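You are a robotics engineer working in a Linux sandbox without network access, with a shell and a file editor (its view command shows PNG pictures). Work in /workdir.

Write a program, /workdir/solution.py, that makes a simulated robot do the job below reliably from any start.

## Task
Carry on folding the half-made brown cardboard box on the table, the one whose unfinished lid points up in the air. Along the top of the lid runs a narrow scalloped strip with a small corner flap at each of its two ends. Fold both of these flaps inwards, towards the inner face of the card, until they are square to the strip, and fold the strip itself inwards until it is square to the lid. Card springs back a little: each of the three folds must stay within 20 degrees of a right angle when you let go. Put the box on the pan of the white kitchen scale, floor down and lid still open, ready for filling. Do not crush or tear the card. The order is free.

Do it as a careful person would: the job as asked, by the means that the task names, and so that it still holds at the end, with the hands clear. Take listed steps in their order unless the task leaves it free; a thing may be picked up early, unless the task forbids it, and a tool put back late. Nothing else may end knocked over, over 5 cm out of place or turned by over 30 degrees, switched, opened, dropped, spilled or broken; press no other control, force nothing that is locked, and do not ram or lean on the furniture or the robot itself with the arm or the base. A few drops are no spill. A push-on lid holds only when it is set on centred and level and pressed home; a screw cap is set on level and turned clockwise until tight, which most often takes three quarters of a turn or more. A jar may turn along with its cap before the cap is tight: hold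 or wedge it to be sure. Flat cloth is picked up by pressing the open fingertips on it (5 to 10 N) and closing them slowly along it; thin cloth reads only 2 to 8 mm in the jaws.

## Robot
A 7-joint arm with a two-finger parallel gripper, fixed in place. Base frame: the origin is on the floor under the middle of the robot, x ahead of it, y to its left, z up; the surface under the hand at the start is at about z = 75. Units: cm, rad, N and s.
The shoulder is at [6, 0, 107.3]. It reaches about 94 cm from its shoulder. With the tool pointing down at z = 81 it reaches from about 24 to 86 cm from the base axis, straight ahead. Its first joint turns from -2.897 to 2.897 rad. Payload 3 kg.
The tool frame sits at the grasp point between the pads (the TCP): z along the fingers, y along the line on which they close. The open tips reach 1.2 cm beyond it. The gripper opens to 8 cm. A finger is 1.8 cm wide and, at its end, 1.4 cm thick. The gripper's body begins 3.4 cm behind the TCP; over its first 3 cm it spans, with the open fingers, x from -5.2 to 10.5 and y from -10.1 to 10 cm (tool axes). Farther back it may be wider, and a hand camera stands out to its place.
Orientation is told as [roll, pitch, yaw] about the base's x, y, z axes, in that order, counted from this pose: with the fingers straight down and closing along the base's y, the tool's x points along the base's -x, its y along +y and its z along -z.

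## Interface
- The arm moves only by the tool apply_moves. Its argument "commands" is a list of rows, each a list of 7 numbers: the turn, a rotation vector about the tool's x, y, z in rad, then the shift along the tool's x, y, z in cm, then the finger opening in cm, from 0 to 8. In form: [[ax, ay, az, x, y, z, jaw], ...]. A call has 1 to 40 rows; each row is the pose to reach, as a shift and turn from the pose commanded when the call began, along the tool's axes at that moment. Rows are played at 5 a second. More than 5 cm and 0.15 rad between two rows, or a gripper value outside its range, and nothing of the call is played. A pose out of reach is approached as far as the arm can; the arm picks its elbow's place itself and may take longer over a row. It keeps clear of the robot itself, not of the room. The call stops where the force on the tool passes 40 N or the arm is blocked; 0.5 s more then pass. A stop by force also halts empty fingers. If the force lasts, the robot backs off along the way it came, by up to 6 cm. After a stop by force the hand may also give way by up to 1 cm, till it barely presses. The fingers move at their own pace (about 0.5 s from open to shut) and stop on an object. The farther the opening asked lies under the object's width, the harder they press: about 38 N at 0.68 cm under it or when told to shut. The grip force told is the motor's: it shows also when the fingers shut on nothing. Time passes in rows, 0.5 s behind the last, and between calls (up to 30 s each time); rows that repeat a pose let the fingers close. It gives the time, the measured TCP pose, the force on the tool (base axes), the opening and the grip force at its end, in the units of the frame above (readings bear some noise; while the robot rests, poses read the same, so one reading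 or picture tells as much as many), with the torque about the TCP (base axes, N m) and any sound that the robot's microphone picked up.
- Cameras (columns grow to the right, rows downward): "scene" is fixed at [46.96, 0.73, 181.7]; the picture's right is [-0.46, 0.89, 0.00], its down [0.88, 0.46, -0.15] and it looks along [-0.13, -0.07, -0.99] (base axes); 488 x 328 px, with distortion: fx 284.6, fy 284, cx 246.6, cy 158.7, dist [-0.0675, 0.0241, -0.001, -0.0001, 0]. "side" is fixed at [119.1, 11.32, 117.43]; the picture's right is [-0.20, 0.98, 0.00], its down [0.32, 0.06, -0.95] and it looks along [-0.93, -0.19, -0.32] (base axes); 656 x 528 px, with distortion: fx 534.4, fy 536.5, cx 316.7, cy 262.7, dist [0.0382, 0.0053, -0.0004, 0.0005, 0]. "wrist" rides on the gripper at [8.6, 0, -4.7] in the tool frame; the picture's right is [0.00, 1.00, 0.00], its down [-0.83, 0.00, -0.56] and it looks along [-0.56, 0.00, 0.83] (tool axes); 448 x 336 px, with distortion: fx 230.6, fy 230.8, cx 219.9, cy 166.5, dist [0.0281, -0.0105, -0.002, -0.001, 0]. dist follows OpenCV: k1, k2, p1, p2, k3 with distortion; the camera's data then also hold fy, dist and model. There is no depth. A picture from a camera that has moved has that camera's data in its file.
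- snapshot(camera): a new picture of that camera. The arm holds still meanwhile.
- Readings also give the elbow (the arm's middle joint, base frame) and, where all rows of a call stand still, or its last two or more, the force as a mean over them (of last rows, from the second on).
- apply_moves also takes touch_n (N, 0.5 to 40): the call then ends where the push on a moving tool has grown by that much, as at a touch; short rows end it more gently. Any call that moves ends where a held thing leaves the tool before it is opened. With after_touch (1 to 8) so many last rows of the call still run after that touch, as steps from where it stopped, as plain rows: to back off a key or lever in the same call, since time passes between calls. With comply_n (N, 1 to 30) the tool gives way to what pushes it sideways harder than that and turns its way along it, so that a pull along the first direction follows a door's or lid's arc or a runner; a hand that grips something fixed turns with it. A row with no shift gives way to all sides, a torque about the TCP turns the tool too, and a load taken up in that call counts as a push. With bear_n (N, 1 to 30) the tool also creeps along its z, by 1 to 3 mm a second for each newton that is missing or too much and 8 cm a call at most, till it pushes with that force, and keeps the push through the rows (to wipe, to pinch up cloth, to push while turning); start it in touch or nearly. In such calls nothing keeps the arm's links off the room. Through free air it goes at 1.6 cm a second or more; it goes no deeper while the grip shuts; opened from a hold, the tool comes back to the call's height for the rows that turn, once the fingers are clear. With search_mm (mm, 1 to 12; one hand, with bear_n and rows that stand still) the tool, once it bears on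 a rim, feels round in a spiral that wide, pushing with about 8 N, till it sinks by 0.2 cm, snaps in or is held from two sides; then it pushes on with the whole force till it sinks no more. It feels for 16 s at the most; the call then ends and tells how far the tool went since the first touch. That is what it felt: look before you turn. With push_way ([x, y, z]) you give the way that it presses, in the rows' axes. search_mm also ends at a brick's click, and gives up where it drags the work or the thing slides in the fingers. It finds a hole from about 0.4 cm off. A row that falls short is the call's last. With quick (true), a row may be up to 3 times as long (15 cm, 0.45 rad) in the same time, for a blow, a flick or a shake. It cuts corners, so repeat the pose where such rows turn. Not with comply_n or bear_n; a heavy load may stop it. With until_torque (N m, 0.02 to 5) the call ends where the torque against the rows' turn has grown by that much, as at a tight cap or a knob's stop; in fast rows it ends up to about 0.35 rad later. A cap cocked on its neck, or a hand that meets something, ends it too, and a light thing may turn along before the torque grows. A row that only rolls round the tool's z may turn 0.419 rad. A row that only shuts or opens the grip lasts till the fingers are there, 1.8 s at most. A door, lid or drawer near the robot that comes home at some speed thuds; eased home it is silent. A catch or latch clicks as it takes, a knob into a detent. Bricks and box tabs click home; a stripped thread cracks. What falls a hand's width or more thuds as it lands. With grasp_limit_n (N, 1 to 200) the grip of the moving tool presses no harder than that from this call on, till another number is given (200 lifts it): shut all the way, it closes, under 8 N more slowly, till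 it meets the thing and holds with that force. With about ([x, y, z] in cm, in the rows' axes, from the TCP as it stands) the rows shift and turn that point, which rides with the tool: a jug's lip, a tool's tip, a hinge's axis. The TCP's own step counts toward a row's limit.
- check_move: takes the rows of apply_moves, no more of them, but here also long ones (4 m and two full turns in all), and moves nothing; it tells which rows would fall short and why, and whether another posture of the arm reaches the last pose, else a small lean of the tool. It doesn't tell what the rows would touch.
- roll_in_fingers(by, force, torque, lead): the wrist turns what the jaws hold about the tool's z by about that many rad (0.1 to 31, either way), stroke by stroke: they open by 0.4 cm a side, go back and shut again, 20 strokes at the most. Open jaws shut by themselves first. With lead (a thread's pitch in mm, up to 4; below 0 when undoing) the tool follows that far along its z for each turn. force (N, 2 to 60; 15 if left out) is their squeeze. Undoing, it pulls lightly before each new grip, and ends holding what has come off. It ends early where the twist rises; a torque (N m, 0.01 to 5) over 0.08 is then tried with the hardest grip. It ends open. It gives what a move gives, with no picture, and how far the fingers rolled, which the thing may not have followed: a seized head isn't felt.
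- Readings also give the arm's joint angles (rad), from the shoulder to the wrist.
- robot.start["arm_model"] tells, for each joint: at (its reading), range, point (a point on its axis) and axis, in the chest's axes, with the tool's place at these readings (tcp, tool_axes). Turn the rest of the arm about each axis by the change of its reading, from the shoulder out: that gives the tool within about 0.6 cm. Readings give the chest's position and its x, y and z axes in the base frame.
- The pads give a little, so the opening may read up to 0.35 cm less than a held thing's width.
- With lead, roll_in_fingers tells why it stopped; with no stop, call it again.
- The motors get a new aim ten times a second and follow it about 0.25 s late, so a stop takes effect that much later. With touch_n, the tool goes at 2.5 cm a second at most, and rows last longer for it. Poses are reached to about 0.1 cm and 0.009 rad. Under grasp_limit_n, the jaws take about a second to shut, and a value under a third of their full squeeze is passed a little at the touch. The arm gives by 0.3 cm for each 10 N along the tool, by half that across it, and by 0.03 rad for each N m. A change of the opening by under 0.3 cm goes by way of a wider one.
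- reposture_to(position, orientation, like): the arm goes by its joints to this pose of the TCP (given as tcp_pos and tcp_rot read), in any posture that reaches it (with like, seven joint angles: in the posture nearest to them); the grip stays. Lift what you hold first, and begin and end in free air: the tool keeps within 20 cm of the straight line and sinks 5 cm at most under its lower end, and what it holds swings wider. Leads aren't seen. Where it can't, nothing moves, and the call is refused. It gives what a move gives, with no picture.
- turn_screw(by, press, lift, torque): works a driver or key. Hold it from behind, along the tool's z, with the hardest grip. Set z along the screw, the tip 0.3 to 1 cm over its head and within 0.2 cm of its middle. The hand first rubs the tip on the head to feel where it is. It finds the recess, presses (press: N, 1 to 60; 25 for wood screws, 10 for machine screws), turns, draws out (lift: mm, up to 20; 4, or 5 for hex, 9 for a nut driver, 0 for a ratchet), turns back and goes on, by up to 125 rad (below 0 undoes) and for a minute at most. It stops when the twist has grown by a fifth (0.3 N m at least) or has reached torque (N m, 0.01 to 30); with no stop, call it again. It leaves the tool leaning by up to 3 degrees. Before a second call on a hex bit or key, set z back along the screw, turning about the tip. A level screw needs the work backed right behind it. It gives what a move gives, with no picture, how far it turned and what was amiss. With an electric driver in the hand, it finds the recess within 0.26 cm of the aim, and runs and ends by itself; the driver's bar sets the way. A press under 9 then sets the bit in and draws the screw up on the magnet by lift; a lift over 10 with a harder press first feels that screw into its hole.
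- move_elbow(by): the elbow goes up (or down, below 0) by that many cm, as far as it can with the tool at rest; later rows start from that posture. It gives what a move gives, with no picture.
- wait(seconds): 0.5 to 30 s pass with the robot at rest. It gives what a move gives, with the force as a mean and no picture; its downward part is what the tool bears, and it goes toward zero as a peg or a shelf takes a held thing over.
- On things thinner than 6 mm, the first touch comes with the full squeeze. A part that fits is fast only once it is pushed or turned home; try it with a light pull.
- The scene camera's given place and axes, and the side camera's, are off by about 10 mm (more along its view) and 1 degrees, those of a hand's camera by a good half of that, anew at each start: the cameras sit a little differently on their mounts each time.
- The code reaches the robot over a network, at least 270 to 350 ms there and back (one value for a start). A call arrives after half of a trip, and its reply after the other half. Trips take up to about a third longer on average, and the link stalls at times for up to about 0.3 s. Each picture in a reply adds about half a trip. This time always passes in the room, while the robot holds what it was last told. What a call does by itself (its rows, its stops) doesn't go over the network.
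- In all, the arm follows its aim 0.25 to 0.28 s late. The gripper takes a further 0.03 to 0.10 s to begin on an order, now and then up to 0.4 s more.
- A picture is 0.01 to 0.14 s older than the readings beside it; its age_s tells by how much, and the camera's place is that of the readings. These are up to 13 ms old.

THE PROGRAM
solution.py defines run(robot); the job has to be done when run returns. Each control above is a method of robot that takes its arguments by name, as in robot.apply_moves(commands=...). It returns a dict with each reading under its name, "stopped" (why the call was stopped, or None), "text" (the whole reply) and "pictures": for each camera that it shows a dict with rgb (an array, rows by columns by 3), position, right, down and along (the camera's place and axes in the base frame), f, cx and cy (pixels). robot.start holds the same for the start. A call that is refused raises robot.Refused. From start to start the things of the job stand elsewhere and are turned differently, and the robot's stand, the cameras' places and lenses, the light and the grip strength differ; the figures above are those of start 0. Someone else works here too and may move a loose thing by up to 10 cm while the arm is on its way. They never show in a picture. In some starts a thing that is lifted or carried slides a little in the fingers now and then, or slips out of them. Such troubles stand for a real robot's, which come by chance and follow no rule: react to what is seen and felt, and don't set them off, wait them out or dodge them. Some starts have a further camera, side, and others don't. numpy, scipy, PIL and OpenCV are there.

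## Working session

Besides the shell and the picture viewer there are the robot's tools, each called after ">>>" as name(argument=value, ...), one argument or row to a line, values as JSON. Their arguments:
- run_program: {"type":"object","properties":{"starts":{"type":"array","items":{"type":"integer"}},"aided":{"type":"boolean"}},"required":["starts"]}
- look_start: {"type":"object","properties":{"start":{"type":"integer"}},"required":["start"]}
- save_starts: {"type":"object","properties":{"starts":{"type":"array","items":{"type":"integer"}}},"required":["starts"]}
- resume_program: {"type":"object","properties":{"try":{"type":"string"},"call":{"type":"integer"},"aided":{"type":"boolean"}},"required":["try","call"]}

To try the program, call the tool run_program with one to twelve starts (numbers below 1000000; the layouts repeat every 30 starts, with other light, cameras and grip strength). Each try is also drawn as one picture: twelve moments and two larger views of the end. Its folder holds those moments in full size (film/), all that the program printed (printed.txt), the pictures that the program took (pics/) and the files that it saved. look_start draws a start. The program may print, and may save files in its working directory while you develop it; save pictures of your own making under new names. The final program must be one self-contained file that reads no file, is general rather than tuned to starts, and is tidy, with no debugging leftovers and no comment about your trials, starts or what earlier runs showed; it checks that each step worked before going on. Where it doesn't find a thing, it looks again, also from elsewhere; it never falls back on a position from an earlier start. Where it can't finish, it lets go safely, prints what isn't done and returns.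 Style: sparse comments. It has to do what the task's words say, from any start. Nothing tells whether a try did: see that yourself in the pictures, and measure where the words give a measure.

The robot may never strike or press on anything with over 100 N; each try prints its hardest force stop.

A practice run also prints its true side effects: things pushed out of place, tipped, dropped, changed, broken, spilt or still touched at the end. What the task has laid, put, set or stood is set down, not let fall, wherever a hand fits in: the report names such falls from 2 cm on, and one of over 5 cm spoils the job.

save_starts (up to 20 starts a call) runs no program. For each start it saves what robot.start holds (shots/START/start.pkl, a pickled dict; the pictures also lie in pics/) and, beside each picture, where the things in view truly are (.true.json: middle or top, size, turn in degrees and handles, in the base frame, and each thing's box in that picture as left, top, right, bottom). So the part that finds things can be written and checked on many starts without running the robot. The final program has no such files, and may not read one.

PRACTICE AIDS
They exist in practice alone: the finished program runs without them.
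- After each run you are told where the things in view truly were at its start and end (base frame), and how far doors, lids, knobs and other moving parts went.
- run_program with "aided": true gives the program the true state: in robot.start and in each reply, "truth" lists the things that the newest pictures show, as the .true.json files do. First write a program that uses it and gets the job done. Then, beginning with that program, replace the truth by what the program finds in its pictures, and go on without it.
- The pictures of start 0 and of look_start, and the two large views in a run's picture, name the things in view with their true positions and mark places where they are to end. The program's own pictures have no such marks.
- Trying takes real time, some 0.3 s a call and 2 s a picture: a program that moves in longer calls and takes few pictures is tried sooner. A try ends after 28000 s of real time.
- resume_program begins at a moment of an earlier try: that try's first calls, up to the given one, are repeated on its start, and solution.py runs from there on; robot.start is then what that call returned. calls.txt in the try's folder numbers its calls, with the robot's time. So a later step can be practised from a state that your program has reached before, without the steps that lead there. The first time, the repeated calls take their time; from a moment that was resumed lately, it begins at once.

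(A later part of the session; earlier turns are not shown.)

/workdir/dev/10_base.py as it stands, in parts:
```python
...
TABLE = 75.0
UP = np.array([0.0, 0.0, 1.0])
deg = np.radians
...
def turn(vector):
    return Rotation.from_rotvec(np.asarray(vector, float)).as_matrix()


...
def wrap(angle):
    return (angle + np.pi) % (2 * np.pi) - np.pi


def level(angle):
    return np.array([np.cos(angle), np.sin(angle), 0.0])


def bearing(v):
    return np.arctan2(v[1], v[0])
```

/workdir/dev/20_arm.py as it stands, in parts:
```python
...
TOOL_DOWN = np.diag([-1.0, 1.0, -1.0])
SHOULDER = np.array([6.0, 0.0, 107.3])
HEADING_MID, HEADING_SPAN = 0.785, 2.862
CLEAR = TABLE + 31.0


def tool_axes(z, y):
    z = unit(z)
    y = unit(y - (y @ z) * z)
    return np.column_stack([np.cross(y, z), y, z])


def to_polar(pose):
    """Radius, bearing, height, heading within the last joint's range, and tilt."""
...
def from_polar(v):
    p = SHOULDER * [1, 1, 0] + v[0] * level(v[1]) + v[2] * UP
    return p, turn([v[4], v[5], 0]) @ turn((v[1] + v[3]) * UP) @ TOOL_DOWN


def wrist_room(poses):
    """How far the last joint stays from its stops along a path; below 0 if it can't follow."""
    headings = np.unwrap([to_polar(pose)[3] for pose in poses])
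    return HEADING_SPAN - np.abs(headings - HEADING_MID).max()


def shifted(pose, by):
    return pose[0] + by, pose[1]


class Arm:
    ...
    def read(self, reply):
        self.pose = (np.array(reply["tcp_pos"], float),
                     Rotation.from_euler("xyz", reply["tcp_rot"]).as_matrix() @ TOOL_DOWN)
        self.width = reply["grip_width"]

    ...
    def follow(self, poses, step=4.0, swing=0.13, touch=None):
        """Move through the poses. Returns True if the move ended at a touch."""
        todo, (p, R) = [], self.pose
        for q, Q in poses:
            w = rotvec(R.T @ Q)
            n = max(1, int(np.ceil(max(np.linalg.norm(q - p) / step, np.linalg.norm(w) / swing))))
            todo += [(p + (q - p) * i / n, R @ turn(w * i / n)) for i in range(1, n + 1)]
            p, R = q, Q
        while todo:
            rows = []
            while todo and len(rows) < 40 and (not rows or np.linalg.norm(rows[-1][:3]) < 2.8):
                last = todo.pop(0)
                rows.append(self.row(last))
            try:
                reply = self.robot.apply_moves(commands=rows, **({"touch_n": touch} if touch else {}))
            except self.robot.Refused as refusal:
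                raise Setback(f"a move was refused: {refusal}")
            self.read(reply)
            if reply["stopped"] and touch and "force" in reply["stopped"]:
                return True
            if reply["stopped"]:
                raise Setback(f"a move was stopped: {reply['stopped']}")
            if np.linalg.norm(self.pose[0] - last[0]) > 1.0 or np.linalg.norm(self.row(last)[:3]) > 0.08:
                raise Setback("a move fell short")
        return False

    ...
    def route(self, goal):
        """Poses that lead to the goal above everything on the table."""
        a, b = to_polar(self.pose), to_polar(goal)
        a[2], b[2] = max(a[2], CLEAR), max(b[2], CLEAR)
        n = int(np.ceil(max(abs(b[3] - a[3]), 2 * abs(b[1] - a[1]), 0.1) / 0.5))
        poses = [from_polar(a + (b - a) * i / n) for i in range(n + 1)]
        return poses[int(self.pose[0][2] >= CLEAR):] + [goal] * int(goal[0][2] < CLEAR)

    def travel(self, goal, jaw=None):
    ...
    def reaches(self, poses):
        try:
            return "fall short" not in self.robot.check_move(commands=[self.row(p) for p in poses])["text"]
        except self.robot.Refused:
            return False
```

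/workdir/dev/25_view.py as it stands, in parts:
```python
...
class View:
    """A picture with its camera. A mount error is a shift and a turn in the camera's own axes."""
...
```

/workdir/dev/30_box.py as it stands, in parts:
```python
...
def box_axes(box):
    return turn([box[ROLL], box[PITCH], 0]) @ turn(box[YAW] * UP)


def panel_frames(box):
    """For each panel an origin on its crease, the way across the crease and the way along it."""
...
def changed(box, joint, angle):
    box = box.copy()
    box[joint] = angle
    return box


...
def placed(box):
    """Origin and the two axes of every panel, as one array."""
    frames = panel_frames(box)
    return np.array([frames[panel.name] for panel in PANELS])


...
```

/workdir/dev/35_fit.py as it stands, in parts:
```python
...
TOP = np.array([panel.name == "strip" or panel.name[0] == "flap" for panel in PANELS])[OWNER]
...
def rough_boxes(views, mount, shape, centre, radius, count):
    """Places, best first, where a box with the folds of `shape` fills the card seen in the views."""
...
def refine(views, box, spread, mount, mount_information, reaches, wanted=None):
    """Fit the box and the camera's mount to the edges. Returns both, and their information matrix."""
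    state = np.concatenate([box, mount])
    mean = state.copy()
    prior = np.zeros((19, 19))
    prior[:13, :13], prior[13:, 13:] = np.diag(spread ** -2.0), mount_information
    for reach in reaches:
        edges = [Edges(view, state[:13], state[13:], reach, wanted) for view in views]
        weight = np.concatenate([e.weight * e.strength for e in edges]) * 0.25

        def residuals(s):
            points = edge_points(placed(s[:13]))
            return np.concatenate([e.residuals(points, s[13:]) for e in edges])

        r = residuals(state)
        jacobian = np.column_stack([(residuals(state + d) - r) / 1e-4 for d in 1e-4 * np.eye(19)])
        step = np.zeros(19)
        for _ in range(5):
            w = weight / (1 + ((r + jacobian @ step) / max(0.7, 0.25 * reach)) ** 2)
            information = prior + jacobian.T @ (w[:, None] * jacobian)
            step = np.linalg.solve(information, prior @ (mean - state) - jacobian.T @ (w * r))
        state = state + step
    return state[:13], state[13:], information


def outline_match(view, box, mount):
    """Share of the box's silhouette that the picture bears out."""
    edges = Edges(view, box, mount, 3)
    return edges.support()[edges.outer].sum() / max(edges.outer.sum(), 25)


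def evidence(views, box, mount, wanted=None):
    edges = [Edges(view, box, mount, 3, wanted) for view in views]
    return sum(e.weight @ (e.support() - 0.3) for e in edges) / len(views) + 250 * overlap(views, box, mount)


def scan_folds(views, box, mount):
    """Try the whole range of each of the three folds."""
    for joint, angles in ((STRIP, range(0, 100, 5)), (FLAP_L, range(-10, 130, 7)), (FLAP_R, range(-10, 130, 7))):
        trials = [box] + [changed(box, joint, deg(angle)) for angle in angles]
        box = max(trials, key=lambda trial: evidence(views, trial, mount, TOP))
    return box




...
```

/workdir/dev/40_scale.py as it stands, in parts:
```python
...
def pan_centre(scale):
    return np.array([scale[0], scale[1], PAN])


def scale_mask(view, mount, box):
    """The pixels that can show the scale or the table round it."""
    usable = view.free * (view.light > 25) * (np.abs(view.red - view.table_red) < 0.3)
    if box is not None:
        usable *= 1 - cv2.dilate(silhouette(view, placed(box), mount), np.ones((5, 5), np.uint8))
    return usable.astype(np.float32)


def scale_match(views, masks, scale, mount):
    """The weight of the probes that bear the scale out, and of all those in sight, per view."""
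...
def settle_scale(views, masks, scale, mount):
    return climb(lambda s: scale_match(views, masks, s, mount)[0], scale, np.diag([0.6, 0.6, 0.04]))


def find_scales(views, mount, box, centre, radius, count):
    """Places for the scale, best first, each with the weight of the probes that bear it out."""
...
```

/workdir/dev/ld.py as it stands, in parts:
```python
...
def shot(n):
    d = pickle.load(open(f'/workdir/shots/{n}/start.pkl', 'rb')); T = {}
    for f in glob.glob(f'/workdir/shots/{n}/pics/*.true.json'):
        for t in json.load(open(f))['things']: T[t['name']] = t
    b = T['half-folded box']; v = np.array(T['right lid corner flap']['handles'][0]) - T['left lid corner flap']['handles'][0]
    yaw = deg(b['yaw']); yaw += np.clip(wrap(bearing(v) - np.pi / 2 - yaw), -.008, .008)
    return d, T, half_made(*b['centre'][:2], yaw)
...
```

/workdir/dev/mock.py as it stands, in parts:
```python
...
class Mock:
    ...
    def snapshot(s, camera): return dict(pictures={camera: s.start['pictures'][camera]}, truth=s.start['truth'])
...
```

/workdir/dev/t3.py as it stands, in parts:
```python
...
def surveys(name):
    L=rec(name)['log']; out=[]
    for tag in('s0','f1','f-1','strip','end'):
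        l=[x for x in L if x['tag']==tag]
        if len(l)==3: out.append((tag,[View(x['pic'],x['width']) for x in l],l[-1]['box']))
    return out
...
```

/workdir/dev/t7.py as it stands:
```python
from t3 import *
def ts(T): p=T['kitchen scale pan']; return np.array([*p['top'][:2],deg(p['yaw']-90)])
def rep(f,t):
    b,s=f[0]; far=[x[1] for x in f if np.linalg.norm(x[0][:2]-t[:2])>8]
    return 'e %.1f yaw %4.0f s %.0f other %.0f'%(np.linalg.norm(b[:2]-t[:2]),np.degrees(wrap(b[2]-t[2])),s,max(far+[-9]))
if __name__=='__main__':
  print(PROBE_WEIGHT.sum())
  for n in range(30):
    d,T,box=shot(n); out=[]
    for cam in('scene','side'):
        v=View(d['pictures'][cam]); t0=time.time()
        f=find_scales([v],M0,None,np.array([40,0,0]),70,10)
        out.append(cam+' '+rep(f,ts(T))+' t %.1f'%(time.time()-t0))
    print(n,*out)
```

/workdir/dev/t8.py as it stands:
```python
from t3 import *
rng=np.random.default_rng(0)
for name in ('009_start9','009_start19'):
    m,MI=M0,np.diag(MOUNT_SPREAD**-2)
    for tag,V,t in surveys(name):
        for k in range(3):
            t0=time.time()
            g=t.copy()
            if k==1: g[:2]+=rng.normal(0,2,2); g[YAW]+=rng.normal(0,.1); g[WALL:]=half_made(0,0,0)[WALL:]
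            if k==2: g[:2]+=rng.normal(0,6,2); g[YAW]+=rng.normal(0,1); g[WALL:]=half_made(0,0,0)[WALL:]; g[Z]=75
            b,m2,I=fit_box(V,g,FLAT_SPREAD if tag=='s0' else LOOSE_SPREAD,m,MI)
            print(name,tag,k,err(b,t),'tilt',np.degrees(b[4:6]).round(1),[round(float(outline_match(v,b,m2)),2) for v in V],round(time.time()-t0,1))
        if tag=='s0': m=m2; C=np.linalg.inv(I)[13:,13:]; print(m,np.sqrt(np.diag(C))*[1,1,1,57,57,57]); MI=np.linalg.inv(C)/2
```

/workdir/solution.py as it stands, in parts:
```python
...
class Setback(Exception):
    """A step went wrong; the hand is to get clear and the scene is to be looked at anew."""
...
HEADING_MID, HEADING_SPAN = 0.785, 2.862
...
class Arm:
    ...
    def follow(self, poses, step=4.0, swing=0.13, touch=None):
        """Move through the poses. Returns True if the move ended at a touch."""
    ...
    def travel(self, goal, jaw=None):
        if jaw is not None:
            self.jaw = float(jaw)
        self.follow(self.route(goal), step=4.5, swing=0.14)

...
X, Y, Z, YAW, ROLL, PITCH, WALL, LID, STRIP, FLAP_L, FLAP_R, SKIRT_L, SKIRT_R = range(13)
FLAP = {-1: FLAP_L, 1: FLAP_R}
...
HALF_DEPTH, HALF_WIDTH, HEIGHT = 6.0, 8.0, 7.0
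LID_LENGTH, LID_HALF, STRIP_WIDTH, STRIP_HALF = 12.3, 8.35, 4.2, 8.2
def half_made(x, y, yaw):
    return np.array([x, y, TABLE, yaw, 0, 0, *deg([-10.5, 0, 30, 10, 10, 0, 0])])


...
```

```bash
cd /workdir/dev && python3 - <<'E'
s=open('35_fit.py').read()
i=s.index('def scan_folds')
s=s[:i]+'''def leaned(box, angle):
    """The box with its back wall at this angle, moved so that the top of its lid stays in place."""
    trial = changed(box, [ROLL, PITCH, WALL, LID, STRIP], [0, 0, angle, 0, box[WALL:FLAP_L].sum() - angle])
    trial[:2] += (panel_frames(box)["strip"][0] - panel_frames(trial)["strip"][0])[:2]
    return trial


def scan_folds(views, box, mount):
    """Try the whole range of the back wall and of each of the three folds."""
    def best(trials, wanted=None):
        return max([box] + trials, key=lambda trial: evidence(views, trial, mount, wanted))

    box = best([leaned(box, angle) for angle in deg(np.arange(-32, 5, 3))])
    box = best([changed(box, [STRIP, FLAP_L, FLAP_R], [angle, flaps, flaps])
                for angle in deg(np.arange(0, 100, 6)) for flaps in deg([10, 90])], TOP)
    for joint, limit in ((FLAP_L, 130), (FLAP_R, 130), (STRIP, 100)):
        box = best([changed(box, joint, angle) for angle in deg(np.arange(-10, limit, 7))], TOP)
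    return box


def fit_box(views, guess, spread, mount, mount_information):
    """The best fit of the box near the guess, whatever its folds and however it is turned."""
    fits = []
    for box in [guess] + [box for box, _ in rough_boxes(views, mount, guess, guess, 20, 3)]:
        box, error, information = refine(views, box, spread, mount, mount_information, [14, 10, 7, 5])
        for _ in range(3):
            before, box = box, scan_folds(views, box, error)
            settled = np.abs(box - before)[WALL:].max() < deg(8)
            box, error, information = refine(views, box, spread, error, mount_information, [5, 3, 3, 3])
            if settled:
                break
        fits.append((box, error, information))
        if min(outline_match(view, box, error) for view in views) > 0.78:
            break
    return max(fits, key=lambda fit: evidence(views, *fit[:2]))
'''
s=s.replace("    mean = state.copy()\n","    mean = changed(state, [ROLL, PITCH, LID, SKIRT_L, SKIRT_R], 0)\n")
open('35_fit.py','w').write(s)
E
python3 t8.py | cut -c1-170
```

```text
009_start9 s0 0 xyz [ 0.1  0.  -0. ] yaw   0.1 ang [-0.   0.1  0.1  0.6  0. ] C [-0.03  0.09  0.  ] tilt [0. 0.] [0.86, 0.86, 0.83] 2.0
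009_start9 s0 1 xyz [ 0.1  0.  -0. ] yaw   0.1 ang [-0.   0.1  0.1  0.7  0. ] C [-0.03  0.09  0.  ] tilt [0. 0.] [0.86, 0.86, 0.83] 2.0
009_start9 s0 2 xyz [ 0.1  0.  -0. ] yaw   0.1 ang [-0.   0.1  0.1  0.7  0. ] C [-0.03  0.09  0.  ] tilt [0. 0.] [0.85, 0.86, 0.83] 6.6
[-0.57  0.28 -0.61  0.    0.01  0.01] [0.14 0.1  0.07 0.17 0.3  0.42]
009_start9 f1 0 xyz [ 0.01  0.01 -0.06] yaw   0.5 ang [-0.3  0.   0.2  0.6 -1.7] C [-0.   -0.08 -0.03] tilt [ 0.3 -0.2] [0.86, 0.88, 0.89] 2.4
009_start9 f1 1 xyz [ 0.01  0.01 -0.06] yaw   0.4 ang [-0.3  0.   0.2  0.5 -1.8] C [-0.01 -0.08 -0.03] tilt [ 0.3 -0.2] [0.86, 0.87, 0.88] 9.2
009_start9 f1 2 xyz [ 0.01  0.01 -0.06] yaw   0.4 ang [-0.3  0.   0.2  0.6 -1.7] C [-0.   -0.08 -0.03] tilt [ 0.3 -0.2] [0.86, 0.87, 0.88] 7.0
009_start9 f-1 0 xyz [ 0.04 -0.03 -0.04] yaw   0.5 ang [-0.1 -0.3  0.3 -0.4 -1.4] C [ 0.06 -0.03  0.01] tilt [ 0.4 -0.2] [0.9, 0.91, 0.84] 1.9
009_start9 f-1 1 xyz [ 0.04 -0.03 -0.05] yaw   0.6 ang [-0.2 -0.3  0.3 -0.5 -1.4] C [ 0.06 -0.03  0.01] tilt [ 0.4 -0.2] [0.9, 0.91, 0.84] 9.3
009_start9 f-1 2 xyz [ 0.04 -0.03 -0.05] yaw   0.6 ang [-0.2 -0.3  0.3 -0.5 -1.4] C [ 0.06 -0.03  0.01] tilt [ 0.4 -0.2] [0.9, 0.91, 0.84] 6.8
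009_start9 strip 0 xyz [ 0.06  0.06 -0.06] yaw  -0.1 ang [ 0.1 -0.6 -1.1 -1.2 -0.4] C [-0.02  0.11  0.  ] tilt [0.5 0. ] [0.88, 0.91, 0.85] 1.9
009_start9 strip 1 xyz [ 0.06  0.06 -0.06] yaw  -0.1 ang [ 0.1 -0.6 -1.1 -1.3 -0.5] C [-0.03  0.11  0.01] tilt [ 0.5 -0. ] [0.88, 0.91, 0.86] 3.6
009_start9 strip 2 xyz [ 0.06  0.06 -0.06] yaw  -0.0 ang [ 0.1 -0.6 -1.  -1.2 -0.6] C [-0.03  0.11  0.01] tilt [ 0.5 -0. ] [0.88, 0.91, 0.85] 8.0
009_start9 end 0 xyz [ 0.12 -0.09 -0.01] yaw   0.3 ang [-0.2 -0.5  0.2 -1.3 -0.9] C [0.01 0.06 0.07] tilt [ 0.4 -0.5] [0.88, 0.88, 0.94] 2.0
009_start9 end 1 xyz [ 0.1  -0.09 -0.02] yaw   0.3 ang [ -0.3  -0.6 -14.9   4.4 -88.6] C [-0.05  0.09  0.02] tilt [ 0.5 -0.4] [0.71, 0.88, 0.95] 17.7
009_start9 end 2 xyz [ 0.1  -0.08 -0.04] yaw   0.3 ang [ -0.3  -0.6 -15.    4.4 -88.6] C [-0.05  0.09  0.01] tilt [ 0.5 -0.4] [0.71, 0.88, 0.95] 11.2
009_start19 s0 0 xyz [ 0.02  0.03 -0.  ] yaw   0.2 ang [ 0.3 -0.4 -1.3 -0.8  0.2] C [ 0.05 -0.02  0.  ] tilt [0. 0.] [0.92, 0.79, 0.93] 2.3
009_start19 s0 1 xyz [ 0.02  0.03 -0.  ] yaw   0.3 ang [ 0.3 -0.4 -1.3 -0.8  0.2] C [ 0.05 -0.02  0.  ] tilt [0. 0.] [0.92, 0.79, 0.93] 3.5
009_start19 s0 2 xyz [ 0.02  0.03 -0.  ] yaw   0.2 ang [ 0.3 -0.4 -1.3 -0.8  0.2] C [ 0.05 -0.02  0.  ] tilt [0. 0.] [0.92, 0.79, 0.93] 6.6
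[-0.33  0.31 -0.15 -0.01  0.    0.  ] [0.14 0.07 0.07 0.13 0.3  0.42]
009_start19 f1 0 xyz [-0.04  0.01 -0.04] yaw   0.0 ang [ 0.1 -0.7 -0.2 -0.2  0.1] C [0.01 0.01 0.01] tilt [-0.1  0.4] [0.91, 0.82, 0.94] 1.9
009_start19 f1 1 xyz [-0.04  0.01 -0.04] yaw   0.1 ang [ 0.1 -0.7 -0.3 -0.3  0.1] C [0.01 0.   0.01] tilt [-0.1  0.4] [0.91, 0.82, 0.94] 3.4
009_start19 f1 2 xyz [-0.04  0.01 -0.04] yaw   0.0 ang [ 0.1 -0.7 -0.3 -0.3  0.1] C [0.01 0.01 0.01] tilt [-0.1  0.4] [0.91, 0.82, 0.94] 6.3
009_start19 f-1 0 xyz [-0.02  0.04 -0.05] yaw   0.2 ang [ 0.2 -0.7 -0.6 -0.8  0.1] C [ 0.04 -0.    0.01] tilt [-0.   0.4] [0.91, 0.83, 0.94] 1.8
009_start19 f-1 1 xyz [-0.02  0.04 -0.05] yaw   0.2 ang [ 0.1 -0.7 -0.6 -0.8  0.1] C [ 0.04 -0.    0.01] tilt [-0.1  0.5] [0.91, 0.84, 0.94] 7.8
009_start19 f-1 2 xyz [-0.02  0.04 -0.05] yaw   0.2 ang [ 0.1 -0.7 -0.5 -0.9  0.1] C [ 0.04 -0.    0.01] tilt [-0.1  0.5] [0.91, 0.83, 0.94] 7.8
009_start19 strip 0 xyz [ 0.    0.08 -0.05] yaw   0.3 ang [ 0.4 -1.3 -0.4 -0.9 -0.8] C [ 0.02 -0.01 -0.01] tilt [0.  0.4] [0.9, 0.85, 0.94] 1.9
009_start19 strip 1 xyz [ 0.    0.08 -0.05] yaw   0.3 ang [ 0.4 -1.3 -0.4 -0.9 -0.7] C [ 0.03 -0.01 -0.01] tilt [0.  0.4] [0.9, 0.85, 0.94] 6.5
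009_start19 strip 2 xyz [ 0.    0.08 -0.05] yaw   0.3 ang [ 0.4 -1.3 -0.4 -0.9 -0.8] C [ 0.02 -0.01 -0.01] tilt [0.  0.4] [0.9, 0.85, 0.94] 6.4
009_start19 end 0 xyz [ 0.04  0.02 -0.05] yaw   0.1 ang [-0.1 -0.4 -0.9 -1.  -0.4] C [ 0.04  0.   -0.01] tilt [-0.1  0.3] [0.96, 0.94, 0.95] 1.9
009_start19 end 1 xyz [ 0.03  0.02 -0.07] yaw   0.1 ang [ 0.  -0.5 -1.  -0.6 -0.4] C [ 0.06 -0.01 -0.02] tilt [0.  0.3] [0.96, 0.94, 0.95] 3.6
009_start19 end 2 xyz [ 0.03  0.02 -0.08] yaw   0.1 ang [ 0.  -0.5 -1.  -0.6 -0.4] C [ 0.06 -0.01 -0.03] tilt [0.  0.3] [0.97, 0.94, 0.95] 8.2
```

```bash
cd /workdir/dev && python3 - <<'E'
s=open('20_arm.py').read()
s=s.replace('''def shifted(pose, by):''','''def stretch(pose):
    """Distance from the shoulder to the arm's wrist."""
    p, R = pose
    way = p - 20.7 * R[:, 2] - SHOULDER
    along = way @ R[:, 2]
    return np.hypot(along, np.linalg.norm(way - along * R[:, 2]) - 8.8)


def within_reach(pose):
    polar = to_polar(pose)
    polar[0] = max(polar[0], 26.0)
    while stretch(from_polar(polar)) > FULL_STRETCH - 1.5:
        polar[0] -= 0.5
    return from_polar(polar)


def shifted(pose, by):''')
s=s.replace("CLEAR = TABLE + 31.0\n","FULL_STRETCH = 71.5\nCLEAR = TABLE + 31.0\n")
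s=s.replace('''        poses = [from_polar(a + (b - a) * i / n) for i in range(n + 1)]
        return poses[int(self.pose[0][2] >= CLEAR):] + [goal] * int(goal[0][2] < CLEAR)
''','''        poses = [within_reach(from_polar(a + (b - a) * i / n)) for i in range(n + 1)]
        return poses[int(self.pose[0][2] >= CLEAR):n + int(goal[0][2] < CLEAR)] + [goal]
''')
s=s.replace('''            if reply["stopped"] and touch and "force" in reply["stopped"]:
                return True
''','''            if reply["stopped"] and touch and "force" in reply["stopped"]:
                return True
''')
s+='''
    def choose(self, paths):
        """The first of the paths that the arm can follow, or None."""
        for path in paths:
            if wrist_room(path) > 0.15 and max(map(stretch, path)) < FULL_STRETCH + 1:
                if self.reaches(self.route(path[0]) + path[1:-1:1 + len(path) // 16] + path[-1:]):
                    return path
        return None
'''
open('20_arm.py','w').write(s)
E
cat > 45_plan.py <<'E'


# ---------------------------------------------------------------- paths of the hand

SQUARE = deg(90)
SPRING_BACK = deg(13)
CARRY_HEIGHT = TABLE + 3.8


def view_pose(centre, heading, out):
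    """The wrist camera 40 cm above the centre and `out` cm aside; far away, the tool leans outwards."""
    way = centre - SHOULDER
    R = turn((bearing(way) + heading) * UP) @ TOOL_DOWN
    p = centre + (out - 8.6) * R[:, 0] + 35.3 * UP
    lean = turn(np.cross(level(bearing(way)), UP) * np.clip((np.hypot(*way[:2]) - 55) / 55, 0, 0.4))
    pivot = centre + 15 * UP
    return within_reach((pivot + lean @ (p - pivot), lean @ R))


def flap_paths(box, side, beyond):
    """Come down along the crease, pinch the flap, and swing it past square and back."""
    def pose(angle, flip, slant, height, lift):
        origin, across, along = panel_frames(changed(box, FLAP[side], angle))["flap", side]
        z = np.sin(slant) * across - np.cos(slant) * along
        return origin + height * along + 2.9 * across + lift * UP, tool_axes(z, flip * np.cross(across, along))

    start = box[FLAP[side]]
    angles = [*np.linspace(start, SQUARE + beyond, 18), SQUARE + beyond / 2, SQUARE]
    # The slight lift keeps the lid taut, so that it does not buckle.
    return [[pose(start, flip, slant, 7.5, 0), pose(start, flip, slant, 3.0, 0)]
            + [pose(angle, flip, slant, 3.0, 0.3) for angle in angles]
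            for slant in (0, 0.25, -0.25) for flip in (1, -1)]


def strip_paths(box):
    """Lay the shut fingertips on the strip's free edge and follow its arc down."""
    def pose(angle, flip, lean, lift):
        origin, across, along = panel_frames(changed(box, STRIP, angle))["strip"]
        z = np.sin(lean) * level(bearing(origin - SHOULDER)) - np.cos(lean) * UP
        return origin + STRIP_WIDTH * across - 1.2 * z + lift * UP, tool_axes(z, flip * along)

    start = box[STRIP]
    above = max(4.0, 4.0 + STRIP_WIDTH * -np.cos(box[WALL:FLAP_L].sum()) + 2)
    return [[pose(start, flip, lean, above), pose(start, flip, lean, 0.7)]
            + [pose(angle, flip, lean, 0) for angle in np.linspace(start, deg(92), 18)]
            for lean in (0, 0.15) for flip in (1, -1)]


def wall_grip(box, flip):
    """The hand's pose on the middle of the front wall."""
    ex, _, ez = box_axes(box).T
    return box[:3] + HALF_DEPTH * ex + (HEIGHT - 1) * ez, tool_axes(-ez, flip * ex)


def way_in(box, flip):
    """Down in front of the wall, clear of the strip's overhang, and then onto the wall."""
    grip, ahead = wall_grip(box, flip), level(box[YAW])
    return [shifted(grip, by) for by in (20 * UP + 3 * ahead, 6 * UP + 3 * ahead, 3 * UP, 0)]


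def standing(box, place, yaw):
    return changed(box, [X, Y, Z, YAW, ROLL, PITCH], [*place, yaw, 0, 0])


def carry_path(box, place, yaw, flip):
    """Way in (4 poses), lift and carry, the pose of setting down, and the way out (3 poses)."""
    swing = wrap(yaw - box[YAW])
    over = [standing(box, [*(box[:2] + t * (place[:2] - box[:2])), CARRY_HEIGHT], box[YAW] + swing * min(1, t / 0.7))
            for t in np.linspace(0, 1, 11)]
    return (way_in(box, flip) + [wall_grip(b, flip) for b in over]
            + way_in(standing(box, place, yaw), flip)[::-1])
E
cat > t9.py <<'E'
from t7 import *
rng=np.random.default_rng(1)
def best(paths):
    ok=[max(map(stretch,p)) for p in paths if wrist_room(p)>.15]
    return min(ok) if ok else 99
for n in range(30):
    d,T,box=shot(n); sc=ts(T)
    P=[flap_paths(box,s,SPRING_BACK) for s in (1,-1)]+[strip_paths(box)]
    C=[[carry_path(box,pan_centre(sc),sc[2]+k*np.pi/2,f) for f in(1,-1)] for k in(0,2,1,3)]
    print(n,'r %.0f face %4.0f'%(np.hypot(*box[:2]),np.degrees(wrap(box[YAW]-bearing(box[:3]-SHOULDER)))),'folds',np.array([best(p[:2]) for p in P]).round(0),np.array([best(p) for p in P]).round(0),'room',np.array([max(map(wrist_room,p[:2])) for p in P]),'scale r %.0f'%np.hypot(*sc[:2]),np.array([best(c) for c in C]).round(0))
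E
python3 t9.py
```

```text
0 r 42 face  -25 folds [38. 30. 27.] [33. 30. 23.] room [1.15 0.57 1.52] scale r 66 [46. 63. 53. 56.]
1 r 51 face -102 folds [49. 30. 42.] [47. 30. 39.] room [0.97 1.76 2.4 ] scale r 73 [54. 71. 62. 64.]
2 r 64 face  102 folds [42. 61. 54.] [42. 59. 51.] room [0.63 1.57 1.73] scale r 76 [56. 72. 62. 66.]
3 r 53 face  180 folds [42. 42. 50.] [42. 42. 47.] room [1.99 0.48 2.08] scale r 66 [47. 64. 55. 57.]
4 r 60 face   76 folds [39. 58. 47.] [39. 54. 43.] room [0.8  1.97 2.17] scale r 71 [54. 70. 60. 64.]
5 r 45 face   96 folds [25. 45. 37.] [25. 42. 34.] room [0.58 1.64 1.78] scale r 70 [52. 68. 59. 62.]
6 r 76 face  -29 folds [71. 62. 59.] [67. 62. 56.] room [1.2  0.73 1.5 ] scale r 79 [72. 79. 73. 72.]
7 r 46 face  -34 folds [43. 32. 31.] [38. 32. 27.] room [1.03 0.77 1.36] scale r 72 [54. 70. 61. 63.]
8 r 69 face   54 folds [51. 67. 54.] [51. 62. 50.] room [1.31 1.79 2.6 ] scale r 68 [63. 69. 63. 63.]
9 r 46 face -137 folds [41. 27. 41.] [41. 24. 37.] room [1.43 1.09 2.71] scale r 69 [52. 68. 58. 62.]
10 r 42 face   19 folds [32. 38. 27.] [31. 34. 24.] room [2.   1.35 2.45] scale r 59 [42. 58. 48. 54.]
11 r 59 face  102 folds [38. 57. 50.] [38. 55. 47.] room [0.63 1.58 1.73] scale r 66 [48. 65. 56. 58.]
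12 r 62 face   79 folds [42. 60. 50.] [42. 57. 46.] room [0.75 1.93 2.13] scale r 59 [52. 58. 52. 53.]
13 r 52 face  -11 folds [44. 41. 34.] [41. 39. 30.] room [1.46 0.75 1.85] scale r 58 [99. 58. 48. 53.]
14 r 42 face   74 folds [24. 42. 32.] [24. 38. 29.] room [0.78 1.96 2.14] scale r 68 [50. 66. 57. 60.]
15 r 60 face   10 folds [50. 53. 43.] [49. 50. 39.] room [1.89 1.08 2.27] scale r 73 [58. 72. 62. 66.]
16 r 42 face -126 folds [40. 24. 38.] [40. 21. 35.] room [1.29 1.25 2.81] scale r 77 [59. 76. 65. 70.]
17 r 61 face    7 folds [50. 52. 42.] [48. 49. 39.] room [1.84 1.04 2.22] scale r 60 [57. 59. 57. 57.]
18 r 62 face   15 folds [50. 55. 44.] [49. 51. 40.] room [1.99 1.17 2.36] scale r 70 [59. 68. 59. 62.]
19 r 53 face   62 folds [36. 53. 41.] [36. 48. 37.] room [1.12 1.96 2.41] scale r 68 [48. 64. 55. 58.]
20 r 64 face    3 folds [53. 54. 45.] [51. 52. 42.] room [1.77 0.95 2.14] scale r 78 [60. 76. 66. 71.]
21 r 49 face -114 folds [47. 29. 42.] [46. 28. 39.] room [1.12 1.53 2.59] scale r 64 [46. 63. 53. 57.]
22 r 53 face   74 folds [33. 51. 41.] [33. 47. 37.] room [0.81 1.98 2.18] scale r 60 [44. 59. 49. 53.]
23 r 64 face  -76 folds [62. 43. 51.] [58. 43. 47.] room [0.57 1.68 1.92] scale r 68 [54. 66. 57. 99.]
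24 r 49 face  -39 folds [45. 33. 33.] [40. 33. 29.] room [0.95 0.9  1.28] scale r 73 [99. 72. 61. 67.]
25 r 50 face -154 folds [45. 36. 48.] [45. 35. 44.] room [1.67 0.87 2.47] scale r 78 [61. 77. 66. 72.]
26 r 68 face  106 folds [47. 66. 59.] [47. 64. 55.] room [0.69 1.52 1.68] scale r 72 [54. 71. 61. 65.]
27 r 49 face  135 folds [29. 44. 43.] [26. 44. 40.] room [1.28 1.09 1.37] scale r 56 [39. 55. 46. 50.]
28 r 58 face   24 folds [44. 52. 40.] [44. 48. 37.] room [2.   1.34 2.54] scale r 63 [54. 62. 54. 56.]
29 r 52 face  -27 folds [48. 39. 36.] [44. 39. 32.] room [1.18 0.65 1.51] scale r 76 [58. 75. 65. 68.]
```

```bash
cd /workdir/dev && python3 - <<'E'
s=open('45_plan.py').read()
s=s.replace('''    above = max(4.0, 4.0 + STRIP_WIDTH * -np.cos(box[WALL:FLAP_L].sum()) + 2)
''','').replace("lean, above)","lean, 5.0)").replace("20 * UP + 3 * ahead","16.5 * UP + 3 * ahead")
open('45_plan.py','w').write(s)
E
cat > 50_job.py <<'E'


# ---------------------------------------------------------------- the job

FOLDS = {FLAP_R: "the right corner flap", FLAP_L: "the left corner flap", STRIP: "the strip"}
PLACING = "placing"
NEAR_SPREAD = np.array([2, 2, 0.05, 0.2, 0.005, 0.005, *deg([1, 1, 1.5, 2, 2, 1, 1])])
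CARD_READING = 0.025


class NotFound(Exception):
    pass


class Job:
    def __init__(self, robot):
        self.robot, self.arm = robot, Arm(robot)
        self.mount, self.mount_information = NO_ERROR, np.diag(MOUNT_SPREAD ** -2.0)
        self.box = self.scale = None
        self.views = []
        self.spring_back = {FLAP_L: SPRING_BACK, FLAP_R: SPRING_BACK}

    # ---- looking

    def view(self, camera="wrist"):
        picture = self.robot.snapshot(camera=camera)["pictures"][camera]
        return View(picture, self.arm.width if camera == "wrist" else None)

    def overviews(self, with_start):
        """One picture of the table after another, each with its camera's mount error."""
        if with_start:
            yield View(self.robot.start["pictures"]["scene"]), NO_ERROR
        for camera in ("scene", "side"):
            if camera in self.robot.start["pictures"]:
                yield self.view(camera), NO_ERROR
        for way in (-0.8, 0.0, 0.8):
            self.arm.travel(from_polar([32.0, way, TABLE + 48, 0, 0, 0]), jaw=8)
            yield self.view("scene"), NO_ERROR
            yield self.view(), self.mount

    def look_round(self, centre, out):
        poses = [view_pose(centre, heading, out) for heading in (-1.2, 0.8, 2.8)]
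        views = []
        for pose in poses[::-1] if to_polar(self.arm.pose)[3] > HEADING_MID else poses:
            self.arm.travel(pose, jaw=8)
            views.append(self.view())
        return views

    def box_guesses(self):
        known = self.box
        if known is not None:
            yield known
        shape = half_made(0, 0, 0) if known is None else changed(known, Z, TABLE)
        for view, mount in self.overviews(known is None):
            box, score = (rough_boxes([view], mount, shape, np.array([30.0, 0.0]), 90, 8) or [(None, 0)])[0]
            if score > 0.2:
                yield box

    def survey(self):
        """Measure the box afresh, from three sides. The first time also calibrates the camera."""
        first = self.box is None
        for guess in self.box_guesses():
            for _ in range(3):
                views = self.look_round(guess[:3] - 4 * level(guess[YAW]), 14)
                box, mount, information = fit_box(views, guess, FLAT_SPREAD if first else LOOSE_SPREAD,
                                                  self.mount, self.mount_information)
                matches = [outline_match(view, box, mount) for view in views]
                if min(matches) > 0.55 and np.linalg.norm(box[:2] - guess[:2]) < 6:
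                    self.box, self.views = box, views
                    if first:
                        self.mount = mount
                        self.mount_information = np.linalg.inv(2 * np.linalg.inv(information)[13:, 13:])
                    return
                if max(matches) < 0.45:
                    break
                guess = box
        raise NotFound("the box can't be made out")

    def confirm_box(self):
        """Make sure, from where the hand is, that the box still stands as it was measured."""
        view = self.view()
        box, mount, _ = refine([view], self.box, NEAR_SPREAD, self.mount, self.mount_information, [20, 12, 7, 4])
        shift = np.linalg.norm(placed(box)[:, 0] - placed(self.box)[:, 0], axis=1).max()
        if shift > 0.9 or outline_match(view, box, mount) < 0.3:
            raise Setback("the box is not where it was")

    def scale_in(self, views, guess):
        """The scale as the views show it near the guess, or None."""
        scale, agreed = find_scales(views, self.mount, self.box, guess, 14, 5)[0]
        masks = [scale_mask(view, self.mount, self.box) for view in views]
        seen = scale_match(views, masks, scale, self.mount)[1]
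        return scale if agreed > max(0.58 * seen, 10) else None

    def scale_guesses(self):
        known, self.scale = self.scale, None
        if known is not None:
            yield known
        for view, mount in self.overviews(known is None):
            scale, agreed = find_scales([view], mount, None, np.array([35.0, 0.0]), 75, 10)[0]
            if agreed > 26:
                yield scale

    def locate_scale(self):
        for guess in self.scale_guesses():
            self.scale = self.scale_in(self.look_round(pan_centre(guess), 20), guess)
            if self.scale is not None:
                return
        raise NotFound("the scale can't be made out")

    def scale_is_under(self, box):
        """Whether the end of the scale shows beside the held box, where it should."""
        views = [self.view()]
        masks = [scale_mask(views[0], self.mount, box)]
        scale, agreed = settle_scale(views, masks, self.scale, self.mount)
        seen = scale_match(views, masks, scale, self.mount)[1]
        return seen < 6 or (agreed > 0.4 * seen and np.linalg.norm(scale[:2] - self.scale[:2]) < 2)

    # ---- handling

    def approach(self, poses):
        if self.arm.follow(poses, step=1.5, touch=3.0):
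            raise Setback("the hand met something on its way in")
        self.confirm_box()

    def pinch(self):
        self.arm.grip(0)
        if self.arm.width < CARD_READING:
            raise Setback("the fingers shut on nothing")

    def fold_flap(self, side):
        arm, joint = self.arm, FLAP[side]
        beyond = self.spring_back[joint] * np.sign(SQUARE - self.box[joint])
        path = arm.choose(flap_paths(self.box, side, beyond))
        if path is None:
            raise Setback(f"{FOLDS[joint]} is out of reach")
        arm.travel(path[0], jaw=5)
        self.confirm_box()
        try:
            self.approach(path[1:2])
            self.pinch()
            self.box = changed(self.box, joint, SQUARE)
            arm.follow(path[2:])
        finally:
            arm.grip(max(arm.jaw, 3))
            arm.follow([shifted(arm.pose, -5 * arm.pose[1][:, 2])], step=2)

    def fold_strip(self):
        arm = self.arm
        path = arm.choose(strip_paths(self.box))
        if path is None:
            raise Setback("the strip is out of reach")
        arm.travel(path[0], jaw=0)
        arm.grip(0)
        self.confirm_box()
        try:
            self.box = changed(self.box, STRIP, deg(84))
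            arm.follow(path[1:], step=1.5)
        finally:
            arm.follow([shifted(arm.pose, 6 * UP)], step=1)

    def set_down(self, height):
        """Lower the held box till it stands; `height` is where its floor is expected to meet something."""
        arm = self.arm
        floor = arm.pose[0][2] - (HEIGHT - 1)
        if floor > height + 1.0:
            if arm.follow([shifted(arm.pose, (height + 1.0 - floor) * UP)], step=0.4, touch=2.5):
                return
        floor = arm.pose[0][2] - (HEIGHT - 1)
        arm.follow([shifted(arm.pose, (TABLE - 0.4 - floor) * UP)], step=0.12, touch=2.5)

    def place(self):
        arm = self.arm
        self.locate_scale()
        box, pan = self.box, pan_centre(self.scale)
        yaws = sorted(self.scale[2] + SQUARE * np.array([0, 2]), key=lambda yaw: abs(wrap(yaw - box[YAW])))
        yaws += [yaw + SQUARE for yaw in yaws]
        plans = [(carry_path(box, pan, yaw, flip), yaw) for yaw in yaws for flip in (1, -1)]
        path = arm.choose([path for path, _ in plans])
        if path is None:
            raise Setback("the box can't be carried to the scale")
        goal = standing(box, pan, next(yaw for other, yaw in plans if other is path))
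        arm.travel(path[0], jaw=5)
        self.confirm_box()
        height = box[Z]
        try:
            arm.follow(path[1:2], step=2.5)
            self.approach(path[2:4])
            self.pinch()
            arm.follow(path[4:5], step=0.7)
            arm.follow(path[5:-4], step=2, swing=0.07)
            if not self.scale_is_under(changed(goal, Z, CARRY_HEIGHT)):
                arm.follow(path[4:-5][::-1], step=2, swing=0.07)
                raise Setback("the scale is not where it was")
            height = PAN
        finally:
            if arm.jaw == 0:
                ahead = arm.pose[1][:, 1] * np.sign(path[3][1][:, 1] @ level(box[YAW]))
                self.box = standing(box, [*(arm.pose[0] - HALF_DEPTH * ahead)[:2], height], bearing(ahead))
                if arm.width > CARD_READING:
                    self.set_down(height)
                arm.grip(4)
            ahead = level(self.box[YAW])
            arm.follow([shifted(arm.pose, by) for by in (2.5 * UP, 5 * UP + 3 * ahead, 16 * UP + 3 * ahead)], step=2)

    # ---- the order of work

    def on_pan(self):
        box = self.box
        if self.scale is None or abs(box[Z] - PAN) > 0.7 or np.hypot(box[ROLL], box[PITCH]) > deg(4):
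            return False
        scale = self.scale_in(self.views, self.scale)
        self.scale = self.scale if scale is None else scale
        return np.linalg.norm(box[:2] - self.scale[:2]) < 2.0

    def open_steps(self):
        """The steps still to do, in order. Flaps are best put right before the strip comes down."""
        strip_down = self.box[STRIP] > deg(60)
        limits = {joint: deg(16 if strip_down else 9) for joint in FOLDS} | {STRIP: deg(14)}
        steps = [joint for joint in FOLDS if abs(self.box[joint] - SQUARE) > limits[joint]]
        return steps + [PLACING] * (not self.on_pan())

    def work(self):
        """Look, do the next open step, and look again. Returns the steps that are not done."""
        actions = {FLAP_R: lambda: self.fold_flap(1), FLAP_L: lambda: self.fold_flap(-1),
                   STRIP: self.fold_strip, PLACING: self.place}
        tries = dict.fromkeys(actions, 0)
        steps = list(actions)
        for _ in range(24):
            try:
                self.survey()
                steps = self.open_steps()
                step = next((step for step in steps if tries[step] < 5), None)
                if step is None:
                    break
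                tries[step] += 1
                actions[step]()
            except Setback as setback:
                print(f"Looking again, as {setback}.")
            except NotFound as trouble:
                print(f"Stopping, as {trouble}.")
                break
        return steps


def run(robot):
    steps = Job(robot).work()
    for step in steps:
        print("Not done:", f"folding {FOLDS[step]} square." if step in FOLDS else "putting the box on the scale's pan.")
    if not steps:
        print("Done: the three folds are square and the box stands on the scale.")
E
cat > dbg.py <<'E'


import pickle, time, sys
np.set_printoptions(precision=2, suppress=True, linewidth=200)
class Rec:
    def __init__(s, robot):
        s.r = robot; s.start = robot.start; s.Refused = robot.Refused; s.T = {}; s.log = []; s.n = 0; s.last = None; s.o = robot.start; s.note(robot.start, 'start'); s.job = None
    def note(s, o, name):
        for t in o.get('truth') or []: s.T[t['name']] = dict(t, n=s.n)
        if 't' in o: s.o = o
        if s.T:
            cur = np.array([*s.T.get('half-folded box', {}).get('centre', [0, 0, 0]), *s.T.get('kitchen scale pan', {}).get('top', [0, 0, 0])])
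            if s.last is not None and np.abs(cur - s.last).max() > 1.5 and s.o.get('grip_width', 8) > 1: print('  # moved', s.n, name, 't', s.o.get('t'), s.last, '->', cur, 'tcp', s.o.get('tcp_pos'))
            s.last = cur
        if o.get('stopped'): print('  # stopped', s.n, 't', o.get('t'), o['stopped'], 'w', o.get('grip_width'))
        return o
    def __getattr__(s, n):
        def call(**k):
            s.n += 1
            o = s.note(getattr(s.r, n)(**k), n)
            if n == 'snapshot':
                j = s.job; fr = sys._getframe(2)
                s.log.append(dict(n=s.n, tag=fr.f_code.co_name + '<' + fr.f_back.f_code.co_name + '<' + fr.f_back.f_back.f_code.co_name, cam=k['camera'], pic=o['pictures'][k['camera']], pose=j.arm.pose, width=j.arm.width,
                                  box=s.box(), scale=s.scale(), est=j.box, est_scale=j.scale, mount=j.mount, MI=j.mount_information))
            if n == 'check_move' and 'fall short' in o['text']: print('  # check', o['text'][:150])
            return o
        return call
    def scale(s):
        p = s.T.get('kitchen scale pan')
        return p and np.array([*p['top'][:2], deg(p['yaw'] - 90)])
    def box(s):
        T = s.T
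        if 'half-folded box' not in T: return None
        b = T['half-folded box']; g = lambda n, d: T[n]['now'] if n in T else d
        return np.array([*b['centre'], deg(b['yaw']), 0, 0, *deg([g('back wall', 79.5) - 90, g('lid panel', 0), g('front lid skirt', 30), g('left lid corner flap', 10), g('right lid corner flap', 10), g('left lid skirt', 0), g('right lid skirt', 0)])])
def _show(b): return '%s yaw %.0f tilt %s ang %s' % (b[:3].round(1), np.degrees(wrap(b[3])), np.degrees(b[4:6]).round(0), np.degrees(b[6:11]).round(0))
def _hook(name, after):
    plain = getattr(Job, name)
    def f(self, *a):
        try: out = plain(self, *a)
        except Exception as e:
            after(self, a, e); raise
        after(self, a, out); return out
    setattr(Job, name, f)
def _survey(j, a, out):
    if isinstance(out, Exception): return
    t = j.robot.box(); e = ''
    if t is not None: d = j.box - t; e = 'err %s %.0f %s' % (d[:3].round(1), np.degrees(wrap(d[3])), np.degrees(d[6:11]).round(0))
    print('S', j.robot.n, _show(j.box), e, 'match', np.array([outline_match(v, j.box, j.mount) for v in j.views]))
_hook('survey', _survey)
_hook('pinch', lambda j, a, o: print('  pinch', j.robot.n, j.arm.width))
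_hook('locate_scale', lambda j, a, o: print('  scale', j.robot.n, j.scale, j.robot.scale()))
_hook('set_down', lambda j, a, o: print('  down', j.robot.n, j.arm.pose[0].round(2)))
_plain_run = run
def run(robot):
    r = Rec(robot); init = Job.__init__
    def f(self, robot): init(self, robot); r.job = self
    Job.__init__ = f
    try: _plain_run(r)
    finally:
        Job.__init__ = init
        pickle.dump(dict(start=dict(robot.start), log=r.log), open('rec.pkl', 'wb'))
E
cat > mk.sh <<'E'
#!/bin/bash
cd /workdir/dev
if [ "$1" = dbg ]; then cat [1-5][0-9]_*.py dbg.py > ../solution.py; else cat [1-5][0-9]_*.py > ../solution.py; fi
python3 -c "compile(open('/workdir/solution.py').read(),'s','exec')"; wc -l ../solution.py
E
chmod +x mk.sh; ./mk.sh dbg; python3 -V; grep -h -i -A1 "stop" /workdir/runs/009_start9/printed.txt | head; python3 - <<'E'
import sys; sys.path.insert(0,'/workdir/dev')
from t7 import *
exec(open('/workdir/dev/50_job.py').read())
for name in ('009_start9','009_start19'):
    L=rec(name)['log']; S=surveys(name); b,m,I=fit_box(S[0][1],S[0][2],FLAT_SPREAD,M0,np.diag(MOUNT_SPREAD**-2)); MI=np.linalg.inv(2*np.linalg.inv(I)[13:,13:])
    for x in L:
        if x['cam']!='wrist': continue
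        v=View(x['pic'],x['width'])
        if x['tag'] in('s0','f1','f-1','strip','end'):
            if x is [y for y in L if y['tag']==x['tag']][-1]: b=fit_box([s for s in S if s[0]==x['tag']][0][1],x['box'],LOOSE_SPREAD,m,MI)[0]
        elif x['tag'][:2] in('pr','at'):
            out=[]
            for d in(0,1,2,4,8):
                g=b.copy(); g[:3]+=d*level(np.random.rand()*7)
                box,mm,_=refine([v],g,NEAR_SPREAD,m,MI,[20,12,7,4]); sh=np.linalg.norm(placed(box)[:,0]-placed(g)[:,0],axis=1).max()
                out.append('%d: %.2f %.2f'%(d,sh,outline_match(v,box,mm)))
            print(name,x['tag'],*out,sep=' | ')
        elif x['tag']=='over':
            out=[]
            for d in(0,1,2,3,4,6,8):
                sc=ts(x['T']); sc[:2]+=d*level(np.random.rand()*7)[:2]; masks=[scale_mask(v,m,x['box'])]; s2,a=settle_scale([v],masks,sc,m)
                out.append('%d: %.1f %.0f/%.0f'%(d,np.linalg.norm(s2[:2]-sc[:2]),a,scale_match([v],masks,s2,m)[1]))
            print(name,'over',*out,sep=' | ')
    V=S[-1][1]; sc=ts(L[-1]['T']); f=find_scales(V,m,b,sc,14,5); print(rep(f,sc),scale_match(V,[scale_mask(v,m,b) for v in V],f[0][0],m))
E
```

```text
1009 ../solution.py
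Python 3.13.15
009_start9 | pre1 | 0: 0.10 0.94 | 1: 1.06 0.94 | 2: 2.08 0.94 | 4: 0.74 0.14 | 8: 0.46 0.04
009_start9 | at1 | 0: 0.17 0.95 | 1: 1.01 0.94 | 2: 2.03 0.21 | 4: 1.76 0.43 | 8: 2.54 0.08
009_start9 | pre-1 | 0: 0.16 0.89 | 1: 0.95 0.89 | 2: 1.92 0.89 | 4: 2.13 0.14 | 8: 3.72 0.30
009_start9 | at-1 | 0: 0.25 0.90 | 1: 1.08 0.89 | 2: 2.16 0.13 | 4: 1.06 0.36 | 8: 0.98 0.16
009_start9 | prestrip | 0: 0.08 0.95 | 1: 0.97 0.95 | 2: 1.95 0.91 | 4: 1.39 0.16 | 8: 1.71 0.14
009_start9 | atwall | 0: 0.39 0.71 | 1: 1.75 0.22 | 2: 5.13 0.04 | 4: 0.49 0.10 | 8: 1.91 0.03
009_start9 | over | 0: 0.3 22/27 | 1: 0.9 25/29 | 2: 2.1 25/29 | 3: 2.4 23/28 | 4: 0.3 4/11 | 6: 0.6 0/1 | 8: 0.0 0/0
e 0.5 yaw    3 s 20 other 10 (np.float64(20.027812552327912), np.float64(26.809895833333332))
009_start19 | pre1 | 0: 0.21 0.84 | 1: 1.12 0.85 | 2: 1.93 0.61 | 4: 0.67 0.20 | 8: 2.38 0.02
009_start19 | at1 | 0: 0.34 0.66 | 1: 1.21 0.66 | 2: 1.92 0.16 | 4: 0.72 0.01 | 8: 1.33 0.08
009_start19 | pre-1 | 0: 0.35 0.87 | 1: 1.24 0.92 | 2: 1.62 0.23 | 4: 1.79 0.08 | 8: 1.20 0.11
009_start19 | at-1 | 0: 0.26 0.93 | 1: 1.04 0.94 | 2: 0.81 0.35 | 4: 0.56 0.03 | 8: 0.17 0.32
009_start19 | prestrip | 0: 0.10 0.85 | 1: 0.99 0.85 | 2: 2.06 0.85 | 4: 1.60 0.26 | 8: 0.95 0.03
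009_start19 | atwall | 0: 0.26 0.89 | 1: 0.97 0.38 | 2: 1.33 0.22 | 4: 2.40 0.11 | 8: 2.64 0.05
009_start19 | over | 0: 0.7 8/9 | 1: 0.7 8/9 | 2: 0.3 9/9 | 3: 0.0 0/0 | 4: 1.6 6/7 | 6: 0.0 0/0 | 8: 0.0 0/0
e 13.1 yaw   91 s 9 other 9 (np.float64(9.286769401650721), np.float64(26.880208333333332))
```

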